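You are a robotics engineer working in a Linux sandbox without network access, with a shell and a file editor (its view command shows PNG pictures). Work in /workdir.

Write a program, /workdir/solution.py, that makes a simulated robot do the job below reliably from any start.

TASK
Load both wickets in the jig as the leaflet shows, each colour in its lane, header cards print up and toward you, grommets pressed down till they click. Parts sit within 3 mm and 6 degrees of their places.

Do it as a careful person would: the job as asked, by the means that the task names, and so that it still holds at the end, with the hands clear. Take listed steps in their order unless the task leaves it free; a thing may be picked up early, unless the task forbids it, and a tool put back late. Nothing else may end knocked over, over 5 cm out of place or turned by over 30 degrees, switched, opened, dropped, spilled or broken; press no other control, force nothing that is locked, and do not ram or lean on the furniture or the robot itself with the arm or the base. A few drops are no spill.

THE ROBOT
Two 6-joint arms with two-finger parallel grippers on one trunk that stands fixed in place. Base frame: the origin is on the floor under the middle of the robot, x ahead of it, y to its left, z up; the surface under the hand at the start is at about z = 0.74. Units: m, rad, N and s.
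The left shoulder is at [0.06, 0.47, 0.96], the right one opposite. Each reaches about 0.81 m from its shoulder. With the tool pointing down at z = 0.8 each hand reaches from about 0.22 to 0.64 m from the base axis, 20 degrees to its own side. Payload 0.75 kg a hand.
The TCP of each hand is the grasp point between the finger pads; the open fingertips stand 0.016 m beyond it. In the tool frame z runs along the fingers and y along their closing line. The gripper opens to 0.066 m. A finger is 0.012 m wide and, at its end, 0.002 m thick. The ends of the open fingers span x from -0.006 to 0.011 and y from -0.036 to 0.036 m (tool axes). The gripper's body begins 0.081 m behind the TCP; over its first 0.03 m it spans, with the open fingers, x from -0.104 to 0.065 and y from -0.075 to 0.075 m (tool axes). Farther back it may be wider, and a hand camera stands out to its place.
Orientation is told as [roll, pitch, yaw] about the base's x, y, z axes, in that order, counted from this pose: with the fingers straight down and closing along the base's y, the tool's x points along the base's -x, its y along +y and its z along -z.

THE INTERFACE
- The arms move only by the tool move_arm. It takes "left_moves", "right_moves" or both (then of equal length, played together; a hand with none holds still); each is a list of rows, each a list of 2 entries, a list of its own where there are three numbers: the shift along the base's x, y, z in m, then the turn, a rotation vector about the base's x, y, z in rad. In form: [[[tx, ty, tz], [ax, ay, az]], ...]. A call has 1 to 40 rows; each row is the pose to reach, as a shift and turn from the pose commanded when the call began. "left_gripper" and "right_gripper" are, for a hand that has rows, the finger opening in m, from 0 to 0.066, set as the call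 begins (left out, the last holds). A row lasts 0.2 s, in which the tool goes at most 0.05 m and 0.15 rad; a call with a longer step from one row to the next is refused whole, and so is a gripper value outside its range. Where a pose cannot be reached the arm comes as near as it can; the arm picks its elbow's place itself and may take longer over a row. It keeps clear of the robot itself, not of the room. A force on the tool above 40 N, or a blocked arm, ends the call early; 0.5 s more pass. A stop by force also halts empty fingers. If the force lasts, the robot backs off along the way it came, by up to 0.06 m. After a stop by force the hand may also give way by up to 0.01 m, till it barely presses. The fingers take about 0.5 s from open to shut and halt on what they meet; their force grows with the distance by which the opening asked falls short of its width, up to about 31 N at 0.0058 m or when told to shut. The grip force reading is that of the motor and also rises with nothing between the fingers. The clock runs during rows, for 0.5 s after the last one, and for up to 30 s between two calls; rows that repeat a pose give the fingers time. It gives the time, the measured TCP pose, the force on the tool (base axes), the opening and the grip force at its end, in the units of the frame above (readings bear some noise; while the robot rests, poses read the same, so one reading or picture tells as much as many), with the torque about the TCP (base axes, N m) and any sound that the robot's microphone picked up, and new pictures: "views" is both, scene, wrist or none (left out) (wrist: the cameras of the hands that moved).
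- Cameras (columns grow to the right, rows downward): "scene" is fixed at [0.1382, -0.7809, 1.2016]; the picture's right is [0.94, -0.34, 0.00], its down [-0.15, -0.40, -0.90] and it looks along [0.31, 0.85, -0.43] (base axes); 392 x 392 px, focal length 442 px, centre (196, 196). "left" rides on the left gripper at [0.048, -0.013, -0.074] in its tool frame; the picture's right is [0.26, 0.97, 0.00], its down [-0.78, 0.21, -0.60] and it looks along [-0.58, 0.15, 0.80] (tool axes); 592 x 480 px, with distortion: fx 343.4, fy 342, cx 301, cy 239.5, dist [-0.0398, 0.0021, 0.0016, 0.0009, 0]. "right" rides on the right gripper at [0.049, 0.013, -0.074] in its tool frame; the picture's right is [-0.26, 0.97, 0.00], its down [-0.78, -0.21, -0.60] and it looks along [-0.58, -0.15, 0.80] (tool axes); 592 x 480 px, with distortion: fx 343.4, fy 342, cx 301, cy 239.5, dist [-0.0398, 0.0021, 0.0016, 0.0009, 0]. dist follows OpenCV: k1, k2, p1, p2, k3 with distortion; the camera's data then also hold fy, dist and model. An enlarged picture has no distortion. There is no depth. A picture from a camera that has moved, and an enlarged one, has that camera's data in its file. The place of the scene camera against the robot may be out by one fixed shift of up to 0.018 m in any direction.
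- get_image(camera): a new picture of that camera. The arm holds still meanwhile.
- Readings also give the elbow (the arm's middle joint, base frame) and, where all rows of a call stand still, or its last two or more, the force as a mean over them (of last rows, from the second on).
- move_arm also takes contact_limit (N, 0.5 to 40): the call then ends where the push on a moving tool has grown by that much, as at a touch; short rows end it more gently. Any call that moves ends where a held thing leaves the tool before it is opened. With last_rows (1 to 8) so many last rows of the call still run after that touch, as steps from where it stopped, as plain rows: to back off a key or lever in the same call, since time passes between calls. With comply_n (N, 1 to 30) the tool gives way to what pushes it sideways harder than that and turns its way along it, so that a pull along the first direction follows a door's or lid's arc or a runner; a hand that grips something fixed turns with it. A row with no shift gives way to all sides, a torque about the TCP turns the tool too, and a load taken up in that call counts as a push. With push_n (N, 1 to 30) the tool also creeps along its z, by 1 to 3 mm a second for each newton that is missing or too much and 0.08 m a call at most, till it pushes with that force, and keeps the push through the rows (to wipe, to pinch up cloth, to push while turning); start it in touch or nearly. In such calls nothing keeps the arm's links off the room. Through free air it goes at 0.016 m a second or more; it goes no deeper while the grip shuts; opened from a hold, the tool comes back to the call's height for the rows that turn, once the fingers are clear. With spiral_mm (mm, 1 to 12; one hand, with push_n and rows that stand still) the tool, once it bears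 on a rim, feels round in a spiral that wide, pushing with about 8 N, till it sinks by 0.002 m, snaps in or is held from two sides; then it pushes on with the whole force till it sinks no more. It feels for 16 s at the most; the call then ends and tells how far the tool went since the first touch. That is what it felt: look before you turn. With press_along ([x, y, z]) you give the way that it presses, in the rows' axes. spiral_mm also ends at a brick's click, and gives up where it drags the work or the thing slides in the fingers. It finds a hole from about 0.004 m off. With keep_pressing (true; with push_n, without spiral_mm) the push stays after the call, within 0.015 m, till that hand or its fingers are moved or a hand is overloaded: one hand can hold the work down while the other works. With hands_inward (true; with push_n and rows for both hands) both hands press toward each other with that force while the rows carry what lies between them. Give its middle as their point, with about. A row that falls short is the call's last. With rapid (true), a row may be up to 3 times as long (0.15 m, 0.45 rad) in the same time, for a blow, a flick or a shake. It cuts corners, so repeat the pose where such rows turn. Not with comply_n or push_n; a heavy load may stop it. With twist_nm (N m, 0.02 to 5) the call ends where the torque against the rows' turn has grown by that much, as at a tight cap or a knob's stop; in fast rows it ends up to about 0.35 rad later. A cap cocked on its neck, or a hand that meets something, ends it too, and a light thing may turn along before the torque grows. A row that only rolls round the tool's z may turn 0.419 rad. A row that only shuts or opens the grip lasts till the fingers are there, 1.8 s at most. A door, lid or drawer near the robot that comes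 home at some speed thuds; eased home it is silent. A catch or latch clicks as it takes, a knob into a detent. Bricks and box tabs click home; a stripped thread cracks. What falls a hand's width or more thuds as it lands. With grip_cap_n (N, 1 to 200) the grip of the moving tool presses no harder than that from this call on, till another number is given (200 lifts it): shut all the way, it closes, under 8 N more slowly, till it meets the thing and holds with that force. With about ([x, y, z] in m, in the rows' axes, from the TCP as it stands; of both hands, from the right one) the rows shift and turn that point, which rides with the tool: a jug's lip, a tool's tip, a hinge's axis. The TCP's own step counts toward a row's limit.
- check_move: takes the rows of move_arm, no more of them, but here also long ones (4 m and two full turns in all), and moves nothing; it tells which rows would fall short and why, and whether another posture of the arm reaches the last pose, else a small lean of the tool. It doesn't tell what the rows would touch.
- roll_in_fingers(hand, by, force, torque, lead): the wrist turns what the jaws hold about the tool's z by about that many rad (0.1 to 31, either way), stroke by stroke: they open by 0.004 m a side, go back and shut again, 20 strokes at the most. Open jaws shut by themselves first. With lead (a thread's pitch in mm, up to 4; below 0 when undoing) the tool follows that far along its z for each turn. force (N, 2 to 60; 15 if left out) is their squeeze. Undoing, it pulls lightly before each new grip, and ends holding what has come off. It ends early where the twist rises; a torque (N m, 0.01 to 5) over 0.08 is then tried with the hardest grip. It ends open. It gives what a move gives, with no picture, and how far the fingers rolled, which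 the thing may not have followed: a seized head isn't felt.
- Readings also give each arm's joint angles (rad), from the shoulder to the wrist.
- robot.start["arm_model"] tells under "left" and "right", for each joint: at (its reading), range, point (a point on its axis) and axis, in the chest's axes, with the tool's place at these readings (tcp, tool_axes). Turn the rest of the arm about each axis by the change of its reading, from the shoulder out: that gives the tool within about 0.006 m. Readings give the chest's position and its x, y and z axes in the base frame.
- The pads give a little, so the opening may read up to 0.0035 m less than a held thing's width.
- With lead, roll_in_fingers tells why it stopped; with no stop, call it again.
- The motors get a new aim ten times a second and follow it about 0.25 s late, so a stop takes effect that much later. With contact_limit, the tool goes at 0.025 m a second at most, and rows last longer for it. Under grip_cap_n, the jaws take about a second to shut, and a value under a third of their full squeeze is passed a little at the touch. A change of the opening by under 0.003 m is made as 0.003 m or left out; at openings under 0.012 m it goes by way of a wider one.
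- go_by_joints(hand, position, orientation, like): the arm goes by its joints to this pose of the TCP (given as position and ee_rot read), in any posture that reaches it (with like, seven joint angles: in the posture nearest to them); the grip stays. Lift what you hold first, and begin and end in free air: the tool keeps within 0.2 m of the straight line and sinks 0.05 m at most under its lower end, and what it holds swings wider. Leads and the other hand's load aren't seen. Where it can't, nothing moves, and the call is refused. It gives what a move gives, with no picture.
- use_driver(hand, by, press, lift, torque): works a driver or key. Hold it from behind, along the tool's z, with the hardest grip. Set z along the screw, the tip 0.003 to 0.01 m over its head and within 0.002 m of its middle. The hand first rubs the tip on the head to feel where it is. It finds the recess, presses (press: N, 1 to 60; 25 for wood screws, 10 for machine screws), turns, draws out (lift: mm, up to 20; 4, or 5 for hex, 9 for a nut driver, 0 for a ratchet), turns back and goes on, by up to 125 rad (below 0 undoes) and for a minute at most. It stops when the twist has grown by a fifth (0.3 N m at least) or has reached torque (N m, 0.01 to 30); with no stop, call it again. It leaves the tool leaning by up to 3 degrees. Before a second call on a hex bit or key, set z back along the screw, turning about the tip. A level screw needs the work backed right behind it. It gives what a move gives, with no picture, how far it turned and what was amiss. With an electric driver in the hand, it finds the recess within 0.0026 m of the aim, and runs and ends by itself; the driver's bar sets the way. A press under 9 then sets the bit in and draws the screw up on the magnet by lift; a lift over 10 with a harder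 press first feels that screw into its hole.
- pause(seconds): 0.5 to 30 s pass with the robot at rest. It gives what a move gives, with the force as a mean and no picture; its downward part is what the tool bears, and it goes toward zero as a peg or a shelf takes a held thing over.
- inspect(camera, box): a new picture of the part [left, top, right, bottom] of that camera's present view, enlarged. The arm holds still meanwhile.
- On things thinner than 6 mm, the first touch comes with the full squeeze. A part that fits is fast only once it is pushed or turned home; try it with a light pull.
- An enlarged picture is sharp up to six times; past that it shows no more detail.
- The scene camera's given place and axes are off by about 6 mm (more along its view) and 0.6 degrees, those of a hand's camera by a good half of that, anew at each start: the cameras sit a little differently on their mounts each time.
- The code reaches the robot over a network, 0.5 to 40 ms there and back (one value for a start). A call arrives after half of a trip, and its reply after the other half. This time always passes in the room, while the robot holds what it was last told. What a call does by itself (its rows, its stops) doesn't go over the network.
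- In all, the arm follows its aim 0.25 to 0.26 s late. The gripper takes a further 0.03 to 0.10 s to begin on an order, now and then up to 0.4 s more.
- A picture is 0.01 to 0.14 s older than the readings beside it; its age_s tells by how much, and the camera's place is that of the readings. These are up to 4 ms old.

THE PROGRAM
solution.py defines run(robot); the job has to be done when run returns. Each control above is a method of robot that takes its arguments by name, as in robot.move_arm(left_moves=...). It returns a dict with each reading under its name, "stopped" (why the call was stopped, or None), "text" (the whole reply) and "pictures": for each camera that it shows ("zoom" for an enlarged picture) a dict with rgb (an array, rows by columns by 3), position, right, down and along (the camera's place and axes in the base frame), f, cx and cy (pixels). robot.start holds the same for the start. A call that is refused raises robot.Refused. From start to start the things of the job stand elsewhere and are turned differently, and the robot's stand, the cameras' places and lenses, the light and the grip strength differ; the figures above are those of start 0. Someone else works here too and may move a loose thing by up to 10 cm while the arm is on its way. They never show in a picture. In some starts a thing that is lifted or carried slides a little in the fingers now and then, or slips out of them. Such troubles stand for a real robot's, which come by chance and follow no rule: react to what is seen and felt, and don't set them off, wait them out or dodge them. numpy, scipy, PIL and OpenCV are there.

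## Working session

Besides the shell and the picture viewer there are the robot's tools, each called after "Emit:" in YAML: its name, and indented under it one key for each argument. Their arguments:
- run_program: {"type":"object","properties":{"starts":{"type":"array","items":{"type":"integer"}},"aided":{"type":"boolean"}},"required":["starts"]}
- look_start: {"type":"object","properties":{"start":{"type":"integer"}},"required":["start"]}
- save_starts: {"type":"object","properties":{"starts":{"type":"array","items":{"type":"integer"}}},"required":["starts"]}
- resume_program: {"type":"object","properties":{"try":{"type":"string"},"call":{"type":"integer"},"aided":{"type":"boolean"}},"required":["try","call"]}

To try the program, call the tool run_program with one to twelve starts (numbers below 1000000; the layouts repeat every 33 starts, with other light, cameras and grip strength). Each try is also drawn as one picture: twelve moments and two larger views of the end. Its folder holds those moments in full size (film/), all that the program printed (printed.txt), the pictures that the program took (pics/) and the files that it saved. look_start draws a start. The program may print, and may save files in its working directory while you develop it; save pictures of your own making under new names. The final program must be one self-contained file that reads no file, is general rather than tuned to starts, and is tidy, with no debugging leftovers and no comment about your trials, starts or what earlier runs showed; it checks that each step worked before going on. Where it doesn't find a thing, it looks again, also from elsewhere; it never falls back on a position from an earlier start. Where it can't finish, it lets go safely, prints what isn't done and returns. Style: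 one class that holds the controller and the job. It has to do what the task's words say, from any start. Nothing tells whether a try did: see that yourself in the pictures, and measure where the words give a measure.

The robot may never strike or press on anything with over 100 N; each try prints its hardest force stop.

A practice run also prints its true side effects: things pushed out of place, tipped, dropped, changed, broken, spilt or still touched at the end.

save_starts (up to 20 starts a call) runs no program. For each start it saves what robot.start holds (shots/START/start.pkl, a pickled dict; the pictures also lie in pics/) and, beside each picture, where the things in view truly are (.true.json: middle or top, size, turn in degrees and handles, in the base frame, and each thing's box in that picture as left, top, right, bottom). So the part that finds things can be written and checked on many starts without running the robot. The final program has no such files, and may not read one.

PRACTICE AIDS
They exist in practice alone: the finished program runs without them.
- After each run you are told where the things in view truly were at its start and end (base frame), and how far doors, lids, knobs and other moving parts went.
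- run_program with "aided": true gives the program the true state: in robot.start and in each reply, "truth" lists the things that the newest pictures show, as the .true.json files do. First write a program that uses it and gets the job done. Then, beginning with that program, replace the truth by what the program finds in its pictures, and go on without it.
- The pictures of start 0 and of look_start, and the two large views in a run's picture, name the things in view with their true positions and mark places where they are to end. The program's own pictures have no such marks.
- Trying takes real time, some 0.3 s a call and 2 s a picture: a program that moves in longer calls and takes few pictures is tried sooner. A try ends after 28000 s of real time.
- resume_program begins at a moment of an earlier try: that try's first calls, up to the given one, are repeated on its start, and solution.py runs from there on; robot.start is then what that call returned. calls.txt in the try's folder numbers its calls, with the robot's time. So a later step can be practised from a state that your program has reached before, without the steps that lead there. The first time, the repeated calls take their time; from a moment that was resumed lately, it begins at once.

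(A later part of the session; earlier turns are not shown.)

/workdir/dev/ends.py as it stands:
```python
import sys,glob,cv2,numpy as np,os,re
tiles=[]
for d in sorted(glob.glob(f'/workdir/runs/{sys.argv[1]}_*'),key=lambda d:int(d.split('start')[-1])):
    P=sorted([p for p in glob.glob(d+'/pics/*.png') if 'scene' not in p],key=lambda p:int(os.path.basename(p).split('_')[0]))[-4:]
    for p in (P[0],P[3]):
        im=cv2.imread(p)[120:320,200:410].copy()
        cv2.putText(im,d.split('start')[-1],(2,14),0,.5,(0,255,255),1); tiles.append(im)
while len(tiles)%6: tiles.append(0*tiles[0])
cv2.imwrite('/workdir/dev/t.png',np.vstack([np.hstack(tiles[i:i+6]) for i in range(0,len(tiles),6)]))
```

Emit:
run_program:
  starts: [450,452,453,454,456,457,458,460,461]

```text
start 450: the program ran to its end; ended at 1800 s after 1197 calls; force stops 0; side effects: none; picture: runs/086_start450/film.png
truly, at the start (base frame, m): wire wicket middle [0.555, 0.306, 0.786], turned -106.0 degrees; backing card middle [0.354, 0.54, 0.756], turned -99.0 degrees; blue bag wad middle [0.393, 0.301, 0.747], turned -101.0 degrees; blue bag wad middle [0.346, 0.411, 0.747], turned -96.0 degrees; header card middle [0.504, 0.517, 0.756], turned -99.0 degrees; wire wicket middle [0.574, -0.059, 0.786], turned -88.0 degrees; backing card middle [0.481, -0.206, 0.756], turned -83.0 degrees; pink bag wad middle [0.403, 0.014, 0.747], turned -96.0 degrees; pink bag wad middle [0.425, -0.089, 0.747], turned -104.0 degrees; header card middle [0.632, -0.188, 0.756], turned -83.0 degrees; rubber grommet middle [0.572, 0.386, 0.746], turned -24.0 degrees; rubber grommet middle [0.609, 0.411, 0.746], turned -35.0 degrees; rubber grommet middle [0.431, -0.291, 0.746], turned 151.0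 degrees; wire holder middle [0.555, 0.306, 0.753], turned -106.0 degrees; card rest middle [0.4, 0.533, 0.747], turned -99.0 degrees; leaflet middle [0.743, 0.162, 0.873], turned -93.0 degrees
truly, at the end (base frame, m): wire wicket middle [0.53, 0.202, 0.786], turned -90.0 degrees; backing card middle [0.452, 0.202, 0.768], turned -90.0 degrees; blue bag wad middle [0.453, 0.202, 0.777], turned -90.0 degrees; blue bag wad middle [0.453, 0.202, 0.791], turned -90.0 degrees; header card middle [0.525, 0.202, 0.8], turned -90.0 degrees; wire wicket middle [0.53, 0.098, 0.786], turned -90.0 degrees; backing card middle [0.453, 0.098, 0.768], turned -90.0 degrees; pink bag wad middle [0.453, 0.098, 0.791], turned -90.0 degrees; pink bag wad middle [0.453, 0.098, 0.777], turned -90.0 degrees; header card middle [0.524, 0.097, 0.8], turned -90.0 degrees; rubber grommet middle [0.53, 0.186, 0.808], turned -44.0 degrees; rubber grommet middle [0.53, 0.114, 0.808], turned -172.0 degrees; rubber grommet middle [0.53, 0.082, 0.808], turned -153.0 degrees; card rest middle [0.4, 0.533, 0.747], turned -99.0 degrees; wire holder middle [0.552, 0.306, 0.753], turned -106.0 degrees
Trouble: the left arm was stopped: the backing has slipped out
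Trouble: the left arm was stopped: the blue has slipped out
Trouble: the left arm was stopped: the blue has slipped out
Trouble: the grommet isn't where it was
Done: both wickets are loaded.

start 452: the program ran to its end; ended at 1378 s after 940 calls; force stops 0; side effects: none; picture: runs/086_start452/film.png
truly, at the start (base frame, m): wire wicket middle [0.523, 0.208, 0.786], turned -76.0 degrees; backing card middle [0.398, 0.395, 0.756], turned -90.0 degrees; blue bag wad middle [0.355, 0.192, 0.747], turned -99.0 degrees; blue bag wad middle [0.369, 0.309, 0.747], turned -88.0 degrees; header card middle [0.55, 0.395, 0.756], turned -90.0 degrees; wire wicket middle [0.562, -0.152, 0.786], turned -75.0 degrees; backing card middle [0.374, -0.294, 0.756], turned -86.0 degrees; pink bag wad middle [0.385, -0.086, 0.747], turned -93.0 degrees; pink bag wad middle [0.389, -0.195, 0.747], turned -77.0 degrees; header card middle [0.526, -0.283, 0.756], turned -86.0 degrees; rubber grommet middle [0.587, 0.311, 0.746], turned -2.0 degrees; rubber grommet middle [0.537, 0.472, 0.746], turned 162.0 degrees; rubber grommet middle [0.587, -0.086, 0.746], turned -97.0 degrees; rubber grommet middle [0.597, -0.226, 0.746], turned -4.0 degrees; wire holder middle [0.523, 0.208, 0.753], turned -76.0 degrees; card rest middle [0.445, 0.395, 0.747], turned -90.0 degrees
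truly, at the end (base frame, m): backing card middle [0.453, 0.102, 0.768], turned -90.0 degrees; blue bag wad middle [0.453, 0.102, 0.791], turned -90.0 degrees; blue bag wad middle [0.453, 0.102, 0.777], turned -90.0 degrees; header card middle [0.525, 0.102, 0.8], turned -90.0 degrees; wire wicket middle [0.53, -0.002, 0.786], turned -90.0 degrees; backing card middle [0.453, -0.001, 0.768], turned -90.0 degrees; pink bag wad middle [0.453, -0.002, 0.791], turned -90.0 degrees; pink bag wad middle [0.452, -0.002, 0.777], turned -90.0 degrees; header card middle [0.524, -0.002, 0.8], turned -90.0 degrees; rubber grommet middle [0.53, 0.014, 0.808], turned -46.0 degrees; rubber grommet middle [0.53, 0.118, 0.808], turned 99.0 degrees; rubber grommet middle [0.53, -0.018, 0.808], turned 7.0 degrees; card rest middle [0.445, 0.395, 0.747], turned -90.0 degrees; card rest middle [0.421, -0.291, 0.747], turned -86.0 degrees
Done: both wickets are loaded.

start 453: the program ran to its end; ended at 1693 s after 1225 calls; force stops 0; side effects: none; picture: runs/086_start453/film.png
truly, at the start (base frame, m): wire wicket middle [0.538, 0.314, 0.786], turned -117.0 degrees; backing card middle [0.313, 0.467, 0.756], turned -85.0 degrees; blue bag wad middle [0.339, 0.274, 0.747], turned -86.0 degrees; blue bag wad middle [0.346, 0.364, 0.747], turned -84.0 degrees; header card middle [0.465, 0.48, 0.756], turned -85.0 degrees; wire wicket middle [0.448, -0.053, 0.786], turned -92.0 degrees; backing card middle [0.379, -0.28, 0.756], turned -87.0 degrees; pink bag wad middle [0.297, -0.045, 0.747], turned -91.0 degrees; pink bag wad middle [0.347, -0.144, 0.747], turned -88.0 degrees; header card middle [0.53, -0.272, 0.756], turned -87.0 degrees; rubber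 grommet middle [0.553, 0.12, 0.746], turned 146.0 degrees; rubber grommet middle [0.578, -0.209, 0.746], turned 174.0 degrees; rubber grommet middle [0.47, -0.123, 0.746], turned -151.0 degrees; wire holder middle [0.448, -0.053, 0.753], turned -92.0 degrees; wire holder middle [0.538, 0.314, 0.753], turned -117.0 degrees; card rest middle [0.425, -0.278, 0.747], turned -87.0 degrees
truly, at the end (base frame, m): wire wicket middle [0.48, 0.152, 0.786], turned -90.0 degrees; backing card middle [0.402, 0.152, 0.768], turned -90.0 degrees; blue bag wad middle [0.403, 0.152, 0.777], turned -90.0 degrees; blue bag wad middle [0.403, 0.152, 0.791], turned -90.0 degrees; header card middle [0.475, 0.152, 0.8], turned -90.0 degrees; wire wicket middle [0.48, 0.048, 0.786], turned -90.0 degrees; backing card middle [0.402, 0.048, 0.768], turned -90.0 degrees; pink bag wad middle [0.403, 0.048, 0.777], turned -90.0 degrees; pink bag wad middle [0.403, 0.048, 0.791], turned -90.0 degrees; header card middle [0.474, 0.048, 0.8], turned -90.0 degrees; rubber grommet middle [0.48, 0.136, 0.808], turned 152.0 degrees; rubber grommet middle [0.48, 0.168, 0.808], turned -168.0 degrees; rubber grommet middle [0.48, 0.032, 0.808], turned -171.0 degrees; rubber grommet middle [0.48, 0.064, 0.808], turned -118.0 degrees; card rest middle [0.36, 0.471, 0.747], turned -85.0 degrees; card rest middle [0.425, -0.278, 0.747], turned -87.0 degrees
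Trouble: the wicket doesn't show in its place
Done: both wickets are loaded.

start 454: the program ran to its end; ended at 1318 s after 905 calls; force stops 0; side effects: none; picture: runs/086_start454/film.png
truly, at the start (base frame, m): wire wicket middle [0.528, 0.173, 0.786], turned -77.0 degrees; backing card middle [0.37, 0.336, 0.756], turned -83.0 degrees; blue bag wad middle [0.305, 0.088, 0.747], turned -95.0 degrees; blue bag wad middle [0.381, 0.187, 0.747], turned -100.0 degrees; header card middle [0.521, 0.355, 0.756], turned -83.0 degrees; wire wicket middle [0.491, -0.282, 0.786], turned -59.0 degrees; backing card middle [0.298, -0.411, 0.756], turned -93.0 degrees; pink bag wad middle [0.334, -0.218, 0.747], turned -85.0 degrees; pink bag wad middle [0.45, -0.506, 0.747], turned 89.0 degrees; header card middle [0.45, -0.419, 0.756], turned -93.0 degrees; rubber grommet middle [0.498, 0.107, 0.746], turned -55.0 degrees; rubber grommet middle [0.549, -0.024, 0.746], turned 59.0 degrees; rubber grommet middle [0.521, -0.413, 0.746], turned -92.0 degrees; card rest middle [0.345, -0.413, 0.747], turned -93.0 degrees; wire holder middle [0.491, -0.282, 0.753], turned -59.0 degrees; wire holder middle [0.528, 0.173, 0.753], turned -77.0 degrees
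truly, at the end (base frame, m): wire wicket middle [0.48, 0.002, 0.786], turned -90.0 degrees; blue bag wad middle [0.402, 0.002, 0.791], turned -90.0 degrees; blue bag wad middle [0.403, 0.002, 0.777], turned -90.0 degrees; header card middle [0.474, 0.002, 0.8], turned -90.0 degrees; backing card middle [0.403, -0.102, 0.768], turned -90.0 degrees; pink bag wad middle [0.403, -0.102, 0.777], turned -90.0 degrees; pink bag wad middle [0.402, -0.102, 0.791], turned -90.0 degrees; header card middle [0.474, -0.102, 0.8], turned -90.0 degrees; rubber grommet middle [0.48, -0.014, 0.809], turned -88.0 degrees; rubber grommet middle [0.48, 0.018, 0.809], turned 96.0 degrees; card rest middle [0.345, -0.413, 0.747], turned -93.0 degrees; card rest middle [0.417, 0.342, 0.747], turned -83.0 degrees; wire holder middle [0.487, -0.284, 0.753], turned -59.0 degrees
Done: both wickets are loaded.

start 456: the program ran to its end; ended at 1307 s after 884 calls; force stops 0; side effects: none; picture: runs/086_start456/film.png
truly, at the start (base frame, m): wire wicket middle [0.534, 0.319, 0.786], turned -58.0 degrees; backing card middle [0.303, 0.454, 0.756], turned -95.0 degrees; blue bag wad middle [0.305, 0.269, 0.747], turned -88.0 degrees; blue bag wad middle [0.343, 0.357, 0.747], turned -86.0 degrees; header card middle [0.454, 0.441, 0.756], turned -95.0 degrees; wire wicket middle [0.495, -0.085, 0.786], turned -86.0 degrees; backing card middle [0.367, -0.259, 0.756], turned -94.0 degrees; pink bag wad middle [0.33, -0.065, 0.747], turned -79.0 degrees; pink bag wad middle [0.347, -0.169, 0.747], turned -92.0 degrees; header card middle [0.519, -0.268, 0.756], turned -94.0 degrees; rubber grommet middle [0.534, 0.487, 0.746], turned 91.0 degrees; rubber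 grommet middle [0.551, 0.104, 0.746], turned 166.0 degrees; rubber grommet middle [0.626, -0.17, 0.746], turned 172.0 degrees; rubber grommet middle [0.351, -0.328, 0.746], turned 35.0 degrees; card rest middle [0.414, -0.262, 0.747], turned -94.0 degrees; wire holder middle [0.495, -0.085, 0.753], turned -86.0 degrees
truly, at the end (base frame, m): wire wicket middle [0.48, 0.152, 0.786], turned -90.0 degrees; backing card middle [0.402, 0.152, 0.768], turned -90.0 degrees; blue bag wad middle [0.402, 0.152, 0.777], turned -90.0 degrees; blue bag wad middle [0.402, 0.152, 0.791], turned -90.0 degrees; header card middle [0.474, 0.152, 0.8], turned -90.0 degrees; wire wicket middle [0.48, 0.048, 0.786], turned -90.0 degrees; backing card middle [0.403, 0.048, 0.768], turned -90.0 degrees; pink bag wad middle [0.403, 0.048, 0.777], turned -90.0 degrees; pink bag wad middle [0.403, 0.048, 0.791], turned -90.0 degrees; header card middle [0.475, 0.048, 0.8], turned -90.0 degrees; rubber grommet middle [0.48, 0.168, 0.808], turned 47.0 degrees; rubber grommet middle [0.48, 0.136, 0.808], turned -161.0 degrees; rubber grommet middle [0.48, 0.064, 0.808], turned -157.0 degrees; rubber grommet middle [0.48, 0.032, 0.808], turned -117.0 degrees; card rest middle [0.349, 0.45, 0.747], turned -95.0 degrees; card rest middle [0.414, -0.262, 0.747], turned -94.0 degrees
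Done: both wickets are loaded.

start 457: the program ran to its end; ended at 1557 s after 987 calls; force stops 0; side effects: none; picture: runs/086_start457/film.png
truly, at the start (base frame, m): wire wicket middle [0.562, 0.247, 0.786], turned -85.0 degrees; backing card middle [0.29, 0.453, 0.756], turned -88.0 degrees; blue bag wad middle [0.296, 0.255, 0.747], turned -85.0 degrees; blue bag wad middle [0.417, 0.37, 0.747], turned -90.0 degrees; header card middle [0.442, 0.458, 0.756], turned -88.0 degrees; wire wicket middle [0.547, -0.092, 0.786], turned -79.0 degrees; backing card middle [0.348, -0.245, 0.756], turned -90.0 degrees; pink bag wad middle [0.335, -0.061, 0.747], turned -94.0 degrees; pink bag wad middle [0.351, -0.167, 0.747], turned -94.0 degrees; header card middle [0.5, -0.245, 0.756], turned -90.0 degrees; rubber grommet middle [0.586, 0.01, 0.746], turned 95.0 degrees; rubber grommet middle [0.615, -0.25, 0.746], turned 167.0 degrees; rubber grommet middle [0.237, -0.28, 0.746], turned 65.0 degrees; card rest middle [0.395, -0.245, 0.747], turned -90.0 degrees; wire holder middle [0.547, -0.092, 0.753], turned -79.0 degrees
truly, at the end (base frame, m): backing card middle [0.403, 0.153, 0.768], turned -90.0 degrees; blue bag wad middle [0.403, 0.152, 0.791], turned -90.0 degrees; blue bag wad middle [0.403, 0.152, 0.777], turned -90.0 degrees; header card middle [0.475, 0.152, 0.8], turned -90.0 degrees; wire wicket middle [0.48, 0.048, 0.786], turned -90.0 degrees; backing card middle [0.402, 0.048, 0.768], turned -90.0 degrees; pink bag wad middle [0.403, 0.048, 0.777], turned -90.0 degrees; pink bag wad middle [0.403, 0.048, 0.791], turned -90.0 degrees; header card middle [0.475, 0.048, 0.8], turned -90.0 degrees; rubber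 grommet middle [0.48, 0.136, 0.808], turned 84.0 degrees; rubber grommet middle [0.48, 0.064, 0.808], turned -151.0 degrees; rubber grommet middle [0.48, 0.032, 0.808], turned -100.0 degrees; card rest middle [0.337, 0.454, 0.747], turned -88.0 degrees; card rest middle [0.395, -0.245, 0.747], turned -90.0 degrees
Trouble: the blue isn't where it was
Trouble: the right arm stays off its aim
Done: both wickets are loaded.

start 458: the program ran to its end; ended at 1461 s after 993 calls; force stops 0; side effects: none; picture: runs/086_start458/film.png
truly, at the start (base frame, m): wire wicket middle [0.595, 0.194, 0.786], turned -70.0 degrees; backing card middle [0.347, 0.447, 0.756], turned -86.0 degrees; blue bag wad middle [0.339, 0.246, 0.747], turned -101.0 degrees; blue bag wad middle [0.328, 0.348, 0.747], turned -87.0 degrees; header card middle [0.499, 0.457, 0.756], turned -86.0 degrees; backing card middle [0.311, -0.272, 0.756], turned -93.0 degrees; pink bag wad middle [0.376, -0.055, 0.747], turned -95.0 degrees; pink bag wad middle [0.316, -0.156, 0.747], turned -82.0 degrees; header card middle [0.463, -0.279, 0.756], turned -93.0 degrees; rubber grommet middle [0.561, 0.086, 0.746], turned 39.0 degrees; rubber grommet middle [0.467, -0.336, 0.746], turned 48.0 degrees; rubber grommet middle [0.519, -0.255, 0.746], turned -164.0 degrees; wire holder middle [0.512, -0.049, 0.753], turned -98.0 degrees; card rest middle [0.358, -0.274, 0.747], turned -93.0 degrees; wire holder middle [0.595, 0.194, 0.753], turned -70.0 degrees; card rest middle [0.394, 0.45, 0.747], turned -86.0 degrees
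truly, at the end (base frame, m): wire wicket middle [0.48, 0.152, 0.786], turned -90.0 degrees; backing card middle [0.403, 0.152, 0.768], turned -90.0 degrees; blue bag wad middle [0.403, 0.153, 0.777], turned -90.0 degrees; blue bag wad middle [0.403, 0.152, 0.791], turned -90.0 degrees; header card middle [0.474, 0.152, 0.8], turned -90.0 degrees; wire wicket middle [0.48, 0.048, 0.786], turned -90.0 degrees; backing card middle [0.402, 0.048, 0.768], turned -90.0 degrees; pink bag wad middle [0.403, 0.048, 0.777], turned -90.0 degrees; pink bag wad middle [0.403, 0.048, 0.791], turned -90.0 degrees; header card middle [0.475, 0.048, 0.8], turned -90.0 degrees; rubber grommet middle [0.48, 0.168, 0.808], turned 35.0 degrees; rubber grommet middle [0.48, 0.136, 0.808], turned 78.0 degrees; rubber grommet middle [0.48, 0.032, 0.808], turned 15.0 degrees; rubber grommet middle [0.48, 0.064, 0.808], turned -168.0 degrees; card rest middle [0.394, 0.45, 0.747], turned -86.0 degrees; card rest middle [0.358, -0.274, 0.747], turned -93.0 degrees
Done: both wickets are loaded.

start 460: the program ran to its end; ended at 1218 s after 831 calls; force stops 0; side effects: none; picture: runs/086_start460/film.png
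truly, at the start (base frame, m): wire wicket middle [0.6, 0.227, 0.786], turned -82.0 degrees; backing card middle [0.353, 0.457, 0.756], turned -82.0 degrees; blue bag wad middle [0.368, 0.256, 0.747], turned -86.0 degrees; blue bag wad middle [0.329, 0.358, 0.747], turned -84.0 degrees; header card middle [0.504, 0.478, 0.756], turned -82.0 degrees; wire wicket middle [0.617, -0.003, 0.786], turned -76.0 degrees; backing card middle [0.378, -0.257, 0.756], turned -101.0 degrees; pink bag wad middle [0.328, -0.057, 0.747], turned -84.0 degrees; pink bag wad middle [0.323, -0.163, 0.747], turned -88.0 degrees; header card middle [0.527, -0.287, 0.756], turned -101.0 degrees; rubber grommet middle [0.454, 0.343, 0.746], turned 155.0 degrees; rubber grommet middle [0.586, 0.124, 0.746], turned -131.0 degrees; rubber grommet middle [0.466, -0.112, 0.746], turned 131.0 degrees; card rest middle [0.424, -0.266, 0.747], turned -101.0 degrees; wire holder middle [0.617, -0.003, 0.753], turned -76.0 degrees; wire holder middle [0.6, 0.227, 0.753], turned -82.0 degrees
truly, at the end (base frame, m): wire wicket middle [0.48, 0.152, 0.786], turned -90.0 degrees; backing card middle [0.402, 0.152, 0.768], turned -90.0 degrees; blue bag wad middle [0.402, 0.152, 0.777], turned -90.0 degrees; blue bag wad middle [0.403, 0.152, 0.791], turned -90.0 degrees; header card middle [0.475, 0.152, 0.8], turned -90.0 degrees; wire wicket middle [0.48, 0.048, 0.786], turned -90.0 degrees; backing card middle [0.403, 0.048, 0.768], turned -90.0 degrees; pink bag wad middle [0.403, 0.048, 0.777], turned -90.0 degrees; pink bag wad middle [0.403, 0.048, 0.791], turned -90.0 degrees; header card middle [0.475, 0.048, 0.8], turned -90.0 degrees; rubber grommet middle [0.48, 0.136, 0.808], turned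 134.0 degrees; rubber grommet middle [0.48, 0.064, 0.808], turned -150.0 degrees; rubber grommet middle [0.48, 0.032, 0.808], turned 156.0 degrees; card rest middle [0.4, 0.464, 0.747], turned -82.0 degrees; card rest middle [0.424, -0.266, 0.747], turned -101.0 degrees
Done: both wickets are loaded.

start 461: the program ran to its end; ended at 1566 s after 1060 calls; force stops 0; side effects: none; picture: runs/086_start461/film.png
truly, at the start (base frame, m): wire wicket middle [0.582, 0.372, 0.786], turned -75.0 degrees; backing card middle [0.407, 0.521, 0.756], turned -95.0 degrees; blue bag wad middle [0.286, 0.254, 0.747], turned -4.0 degrees; blue bag wad middle [0.405, 0.405, 0.747], turned -87.0 degrees; header card middle [0.558, 0.508, 0.756], turned -95.0 degrees; wire wicket middle [0.583, -0.062, 0.786], turned -91.0 degrees; backing card middle [0.383, -0.194, 0.756], turned -90.0 degrees; pink bag wad middle [0.377, -0.307, 0.747], turned -115.0 degrees; pink bag wad middle [0.406, -0.095, 0.747], turned -76.0 degrees; header card middle [0.535, -0.195, 0.756], turned -90.0 degrees; rubber grommet middle [0.48, 0.323, 0.746], turned 155.0 degrees; rubber grommet middle [0.617, 0.3, 0.746], turned 103.0 degrees; rubber grommet middle [0.499, -0.307, 0.746], turned -170.0 degrees; rubber grommet middle [0.61, 0.091, 0.746], turned 48.0 degrees; card rest middle [0.43, -0.194, 0.747], turned -90.0 degrees; wire holder middle [0.582, 0.372, 0.753], turned -75.0 degrees
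truly, at the end (base frame, m): wire wicket middle [0.53, 0.203, 0.786], turned -90.0 degrees; backing card middle [0.452, 0.202, 0.768], turned -90.0 degrees; blue bag wad middle [0.452, 0.202, 0.791], turned -90.0 degrees; blue bag wad middle [0.453, 0.203, 0.777], turned -90.0 degrees; header card middle [0.524, 0.202, 0.8], turned -90.0 degrees; wire wicket middle [0.53, 0.098, 0.786], turned -90.0 degrees; backing card middle [0.452, 0.098, 0.768], turned -90.0 degrees; pink bag wad middle [0.452, 0.098, 0.791], turned -90.0 degrees; pink bag wad middle [0.452, 0.098, 0.777], turned -90.0 degrees; header card middle [0.524, 0.098, 0.8], turned -90.0 degrees; rubber grommet middle [0.53, 0.187, 0.808], turned 149.0 degrees; rubber grommet middle [0.53, 0.114, 0.808], turned 70.0 degrees; rubber grommet middle [0.53, 0.082, 0.808], turned -120.0 degrees; rubber grommet middle [0.53, 0.219, 0.808], turned 60.0 degrees; card rest middle [0.453, 0.517, 0.747], turned -95.0 degrees; wire holder middle [0.579, 0.372, 0.753], turned -75.0 degrees
Trouble: the grommet isn't where it was
Done: both wickets are loaded.
```

```bash
cd /workdir && python dev/ends.py 086; ls runs/086_start454 | head -20; ls runs/086_start454/film; cat runs/086_start454/printed.txt; echo ---; grep -n -i "click" runs/086_start454/calls.txt | head -20; echo ---; tail -5 runs/086_start454/calls.txt | cut -c1-300; echo; grep -n -i "click" solution.py
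```

```text
calls.txt
film
film.png
pics
printed.txt
solution.py
00_0s.png
01_37s.png
02_85s.png
03_148s.png
04_210s.png
05_321s.png
06_444s.png
07_682s.png
08_799s.png
09_934s.png
10_1148s.png
11_1318s.png
Done: both wickets are loaded.
---
---
901 1310.4 s move_arm
902 1311.1 s move_arm
903 1313.7 s move_arm
904 1314.4 s move_arm
905 1318.5 s move_arm

440:        self.snaps += any(sound in str(reply.get("heard")) for sound in ("snap", "click"))
2005:                faults.append(f"{name} didn't click")
```

View /workdir/dev/t.png

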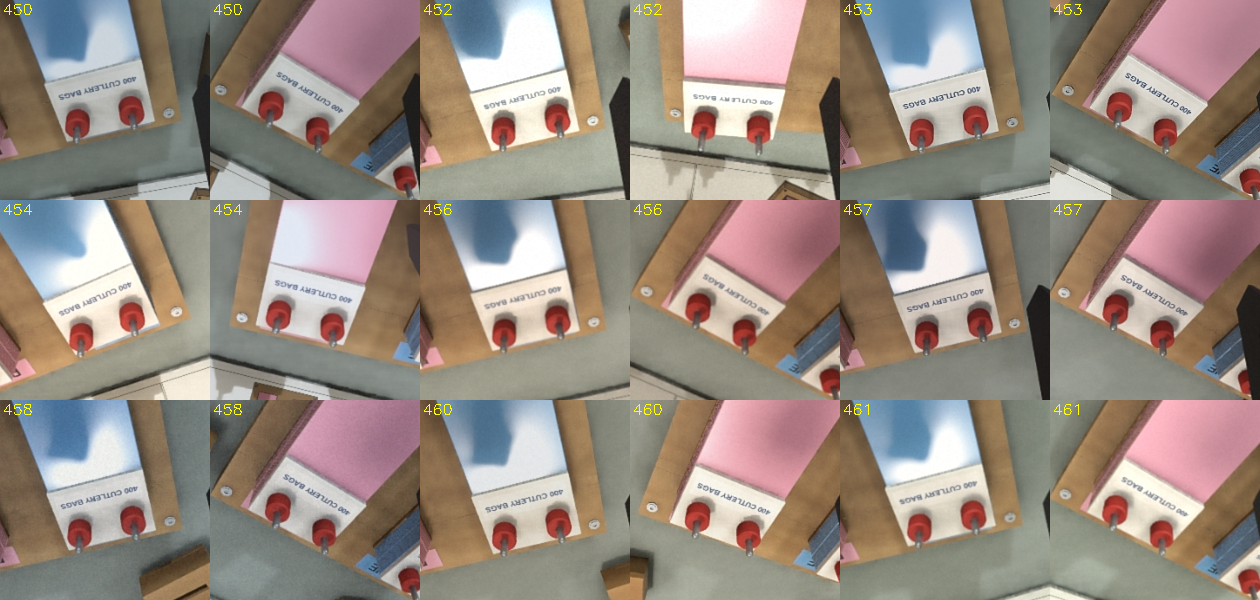

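```bash
cd /workdir && grep -n "snaps\|clicked\|\.heard" solution.py; echo; sed -n 1975,2028p solution.py; echo; cmp solution.py runs/086_start454/solution.py && echo "same file as tried"; cat runs/08[456]_start*/printed.txt | sort | uniq -c | sort -rn; echo; grep -l "slipped" runs/08[456]_start*/printed.txt; echo; grep -l "Trouble" runs/08[456]_start*/printed.txt | wc -l
```

```text
366:        self.active, self.last_seen, self.snaps = self.arms[0], np.zeros(3), 0
440:        self.snaps += any(sound in str(reply.get("heard")) for sound in ("snap", "click"))
1680:        point, snaps = arm.grip[:3, 3], self.snaps
1685:            if self.snaps > snaps or self.reply[arm.side + "_wrist_force"][2] > 32:
1689:        return self.snaps > snaps
1827:        """Lowers the threaded part home, presses a grommet till it snaps, lets go, and measures how it sits."""

            self.seat(route.arm, place)
        else:
            self.pick(route)
            self.put_down(route.arm, route.spot)
        return route.thing.placed

    def review(self):
        """Measures the uppermost parts, the headers and the grommets, once more."""
        for lane in self.lanes:
            target = np.array([-0.01, lane.y, 0.06])
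            views = [self.look_at(self.nearest_arm(target), target, 0.2, yaw, -0.1) for yaw in (-0.6, 0.6)]
            views = [view for view in views if view]
            for place in self.places[-6:]:
                if place.lane is lane and views:
                    fit = self.fit_anyhow(place.kind, place.thing.pose, views, 0.0007, [place.thing])
                    if fit.support > 0.7 and fit.count > 30:
                        place.thing.pose = fit.pose
                    elif fit.support < 0.3 and fit.count > 30:
                        place.thing = None

    def report(self):
        """Prints what isn't done."""
        faults = [] if self.places else ["nothing is loaded"]
        for place in self.places:
            name = f"the {place.kind} at height {place.pose[2, 3]:.3f} m in the {place.lane.colour} lane"
            if not place.thing:
                faults.append(f"{name} is missing")
            elif self.misfit(place.thing, place) > 0.003:
                faults.append(f"{name} is {1000 * self.misfit(place.thing, place):.0f} mm off")
            elif place.kind == "grommet" and not place.thing.snapped:
                faults.append(f"{name} didn't click")
        print("Not done: " + "; ".join(faults) if faults else "Done: both wickets are loaded.")

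    def run(self):
        """Does the whole job and takes the hands away."""
        try:
            self.get_ready()
            for place in self.places:
                if place.kind != "grommet":
                    self.persist(self.fetch_grommet)
                self.persist(self.fill, place)
            self.review()
        except self.failures as trouble:
            print("Giving up:", trouble)
            with suppress(*self.failures):
                self.recover()
        for arm in self.arms:
            with suppress(*self.failures):
                self.park(arm)
        self.report()


def run(robot):
    WicketLoader(robot).run()

same file as tried
     33 Done: both wickets are loaded.
      4 Trouble: the right arm stays off its aim
      4 Trouble: the left arm was stopped: the blue has slipped out
      4 Trouble: the grommet isn't where it was
      3 Trouble: the right arm was stopped: the pink has slipped out
      3 Trouble: the pink isn't where it was
      2 Trouble: the header isn't where it was
      2 Trouble: the grommet doesn't go in
      2 Trouble: the blue isn't where it was
      1 Trouble: the wicket doesn't show in its place
      1 Trouble: the right arm was stopped: the backing has slipped out
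      1 Trouble: the left arm was stopped: the backing has slipped out
      1 Trouble: the left arm was stopped: stopped in row 3 (left hand): the force on the tool passed its limit at 42 N (the readings are from after the stop); the commanded pose is now the measured one
      1 Trouble: the fingers missed the grommet

runs/084_start436/printed.txt
runs/084_start447/printed.txt
runs/084_start451/printed.txt
runs/086_start450/printed.txt

15
```

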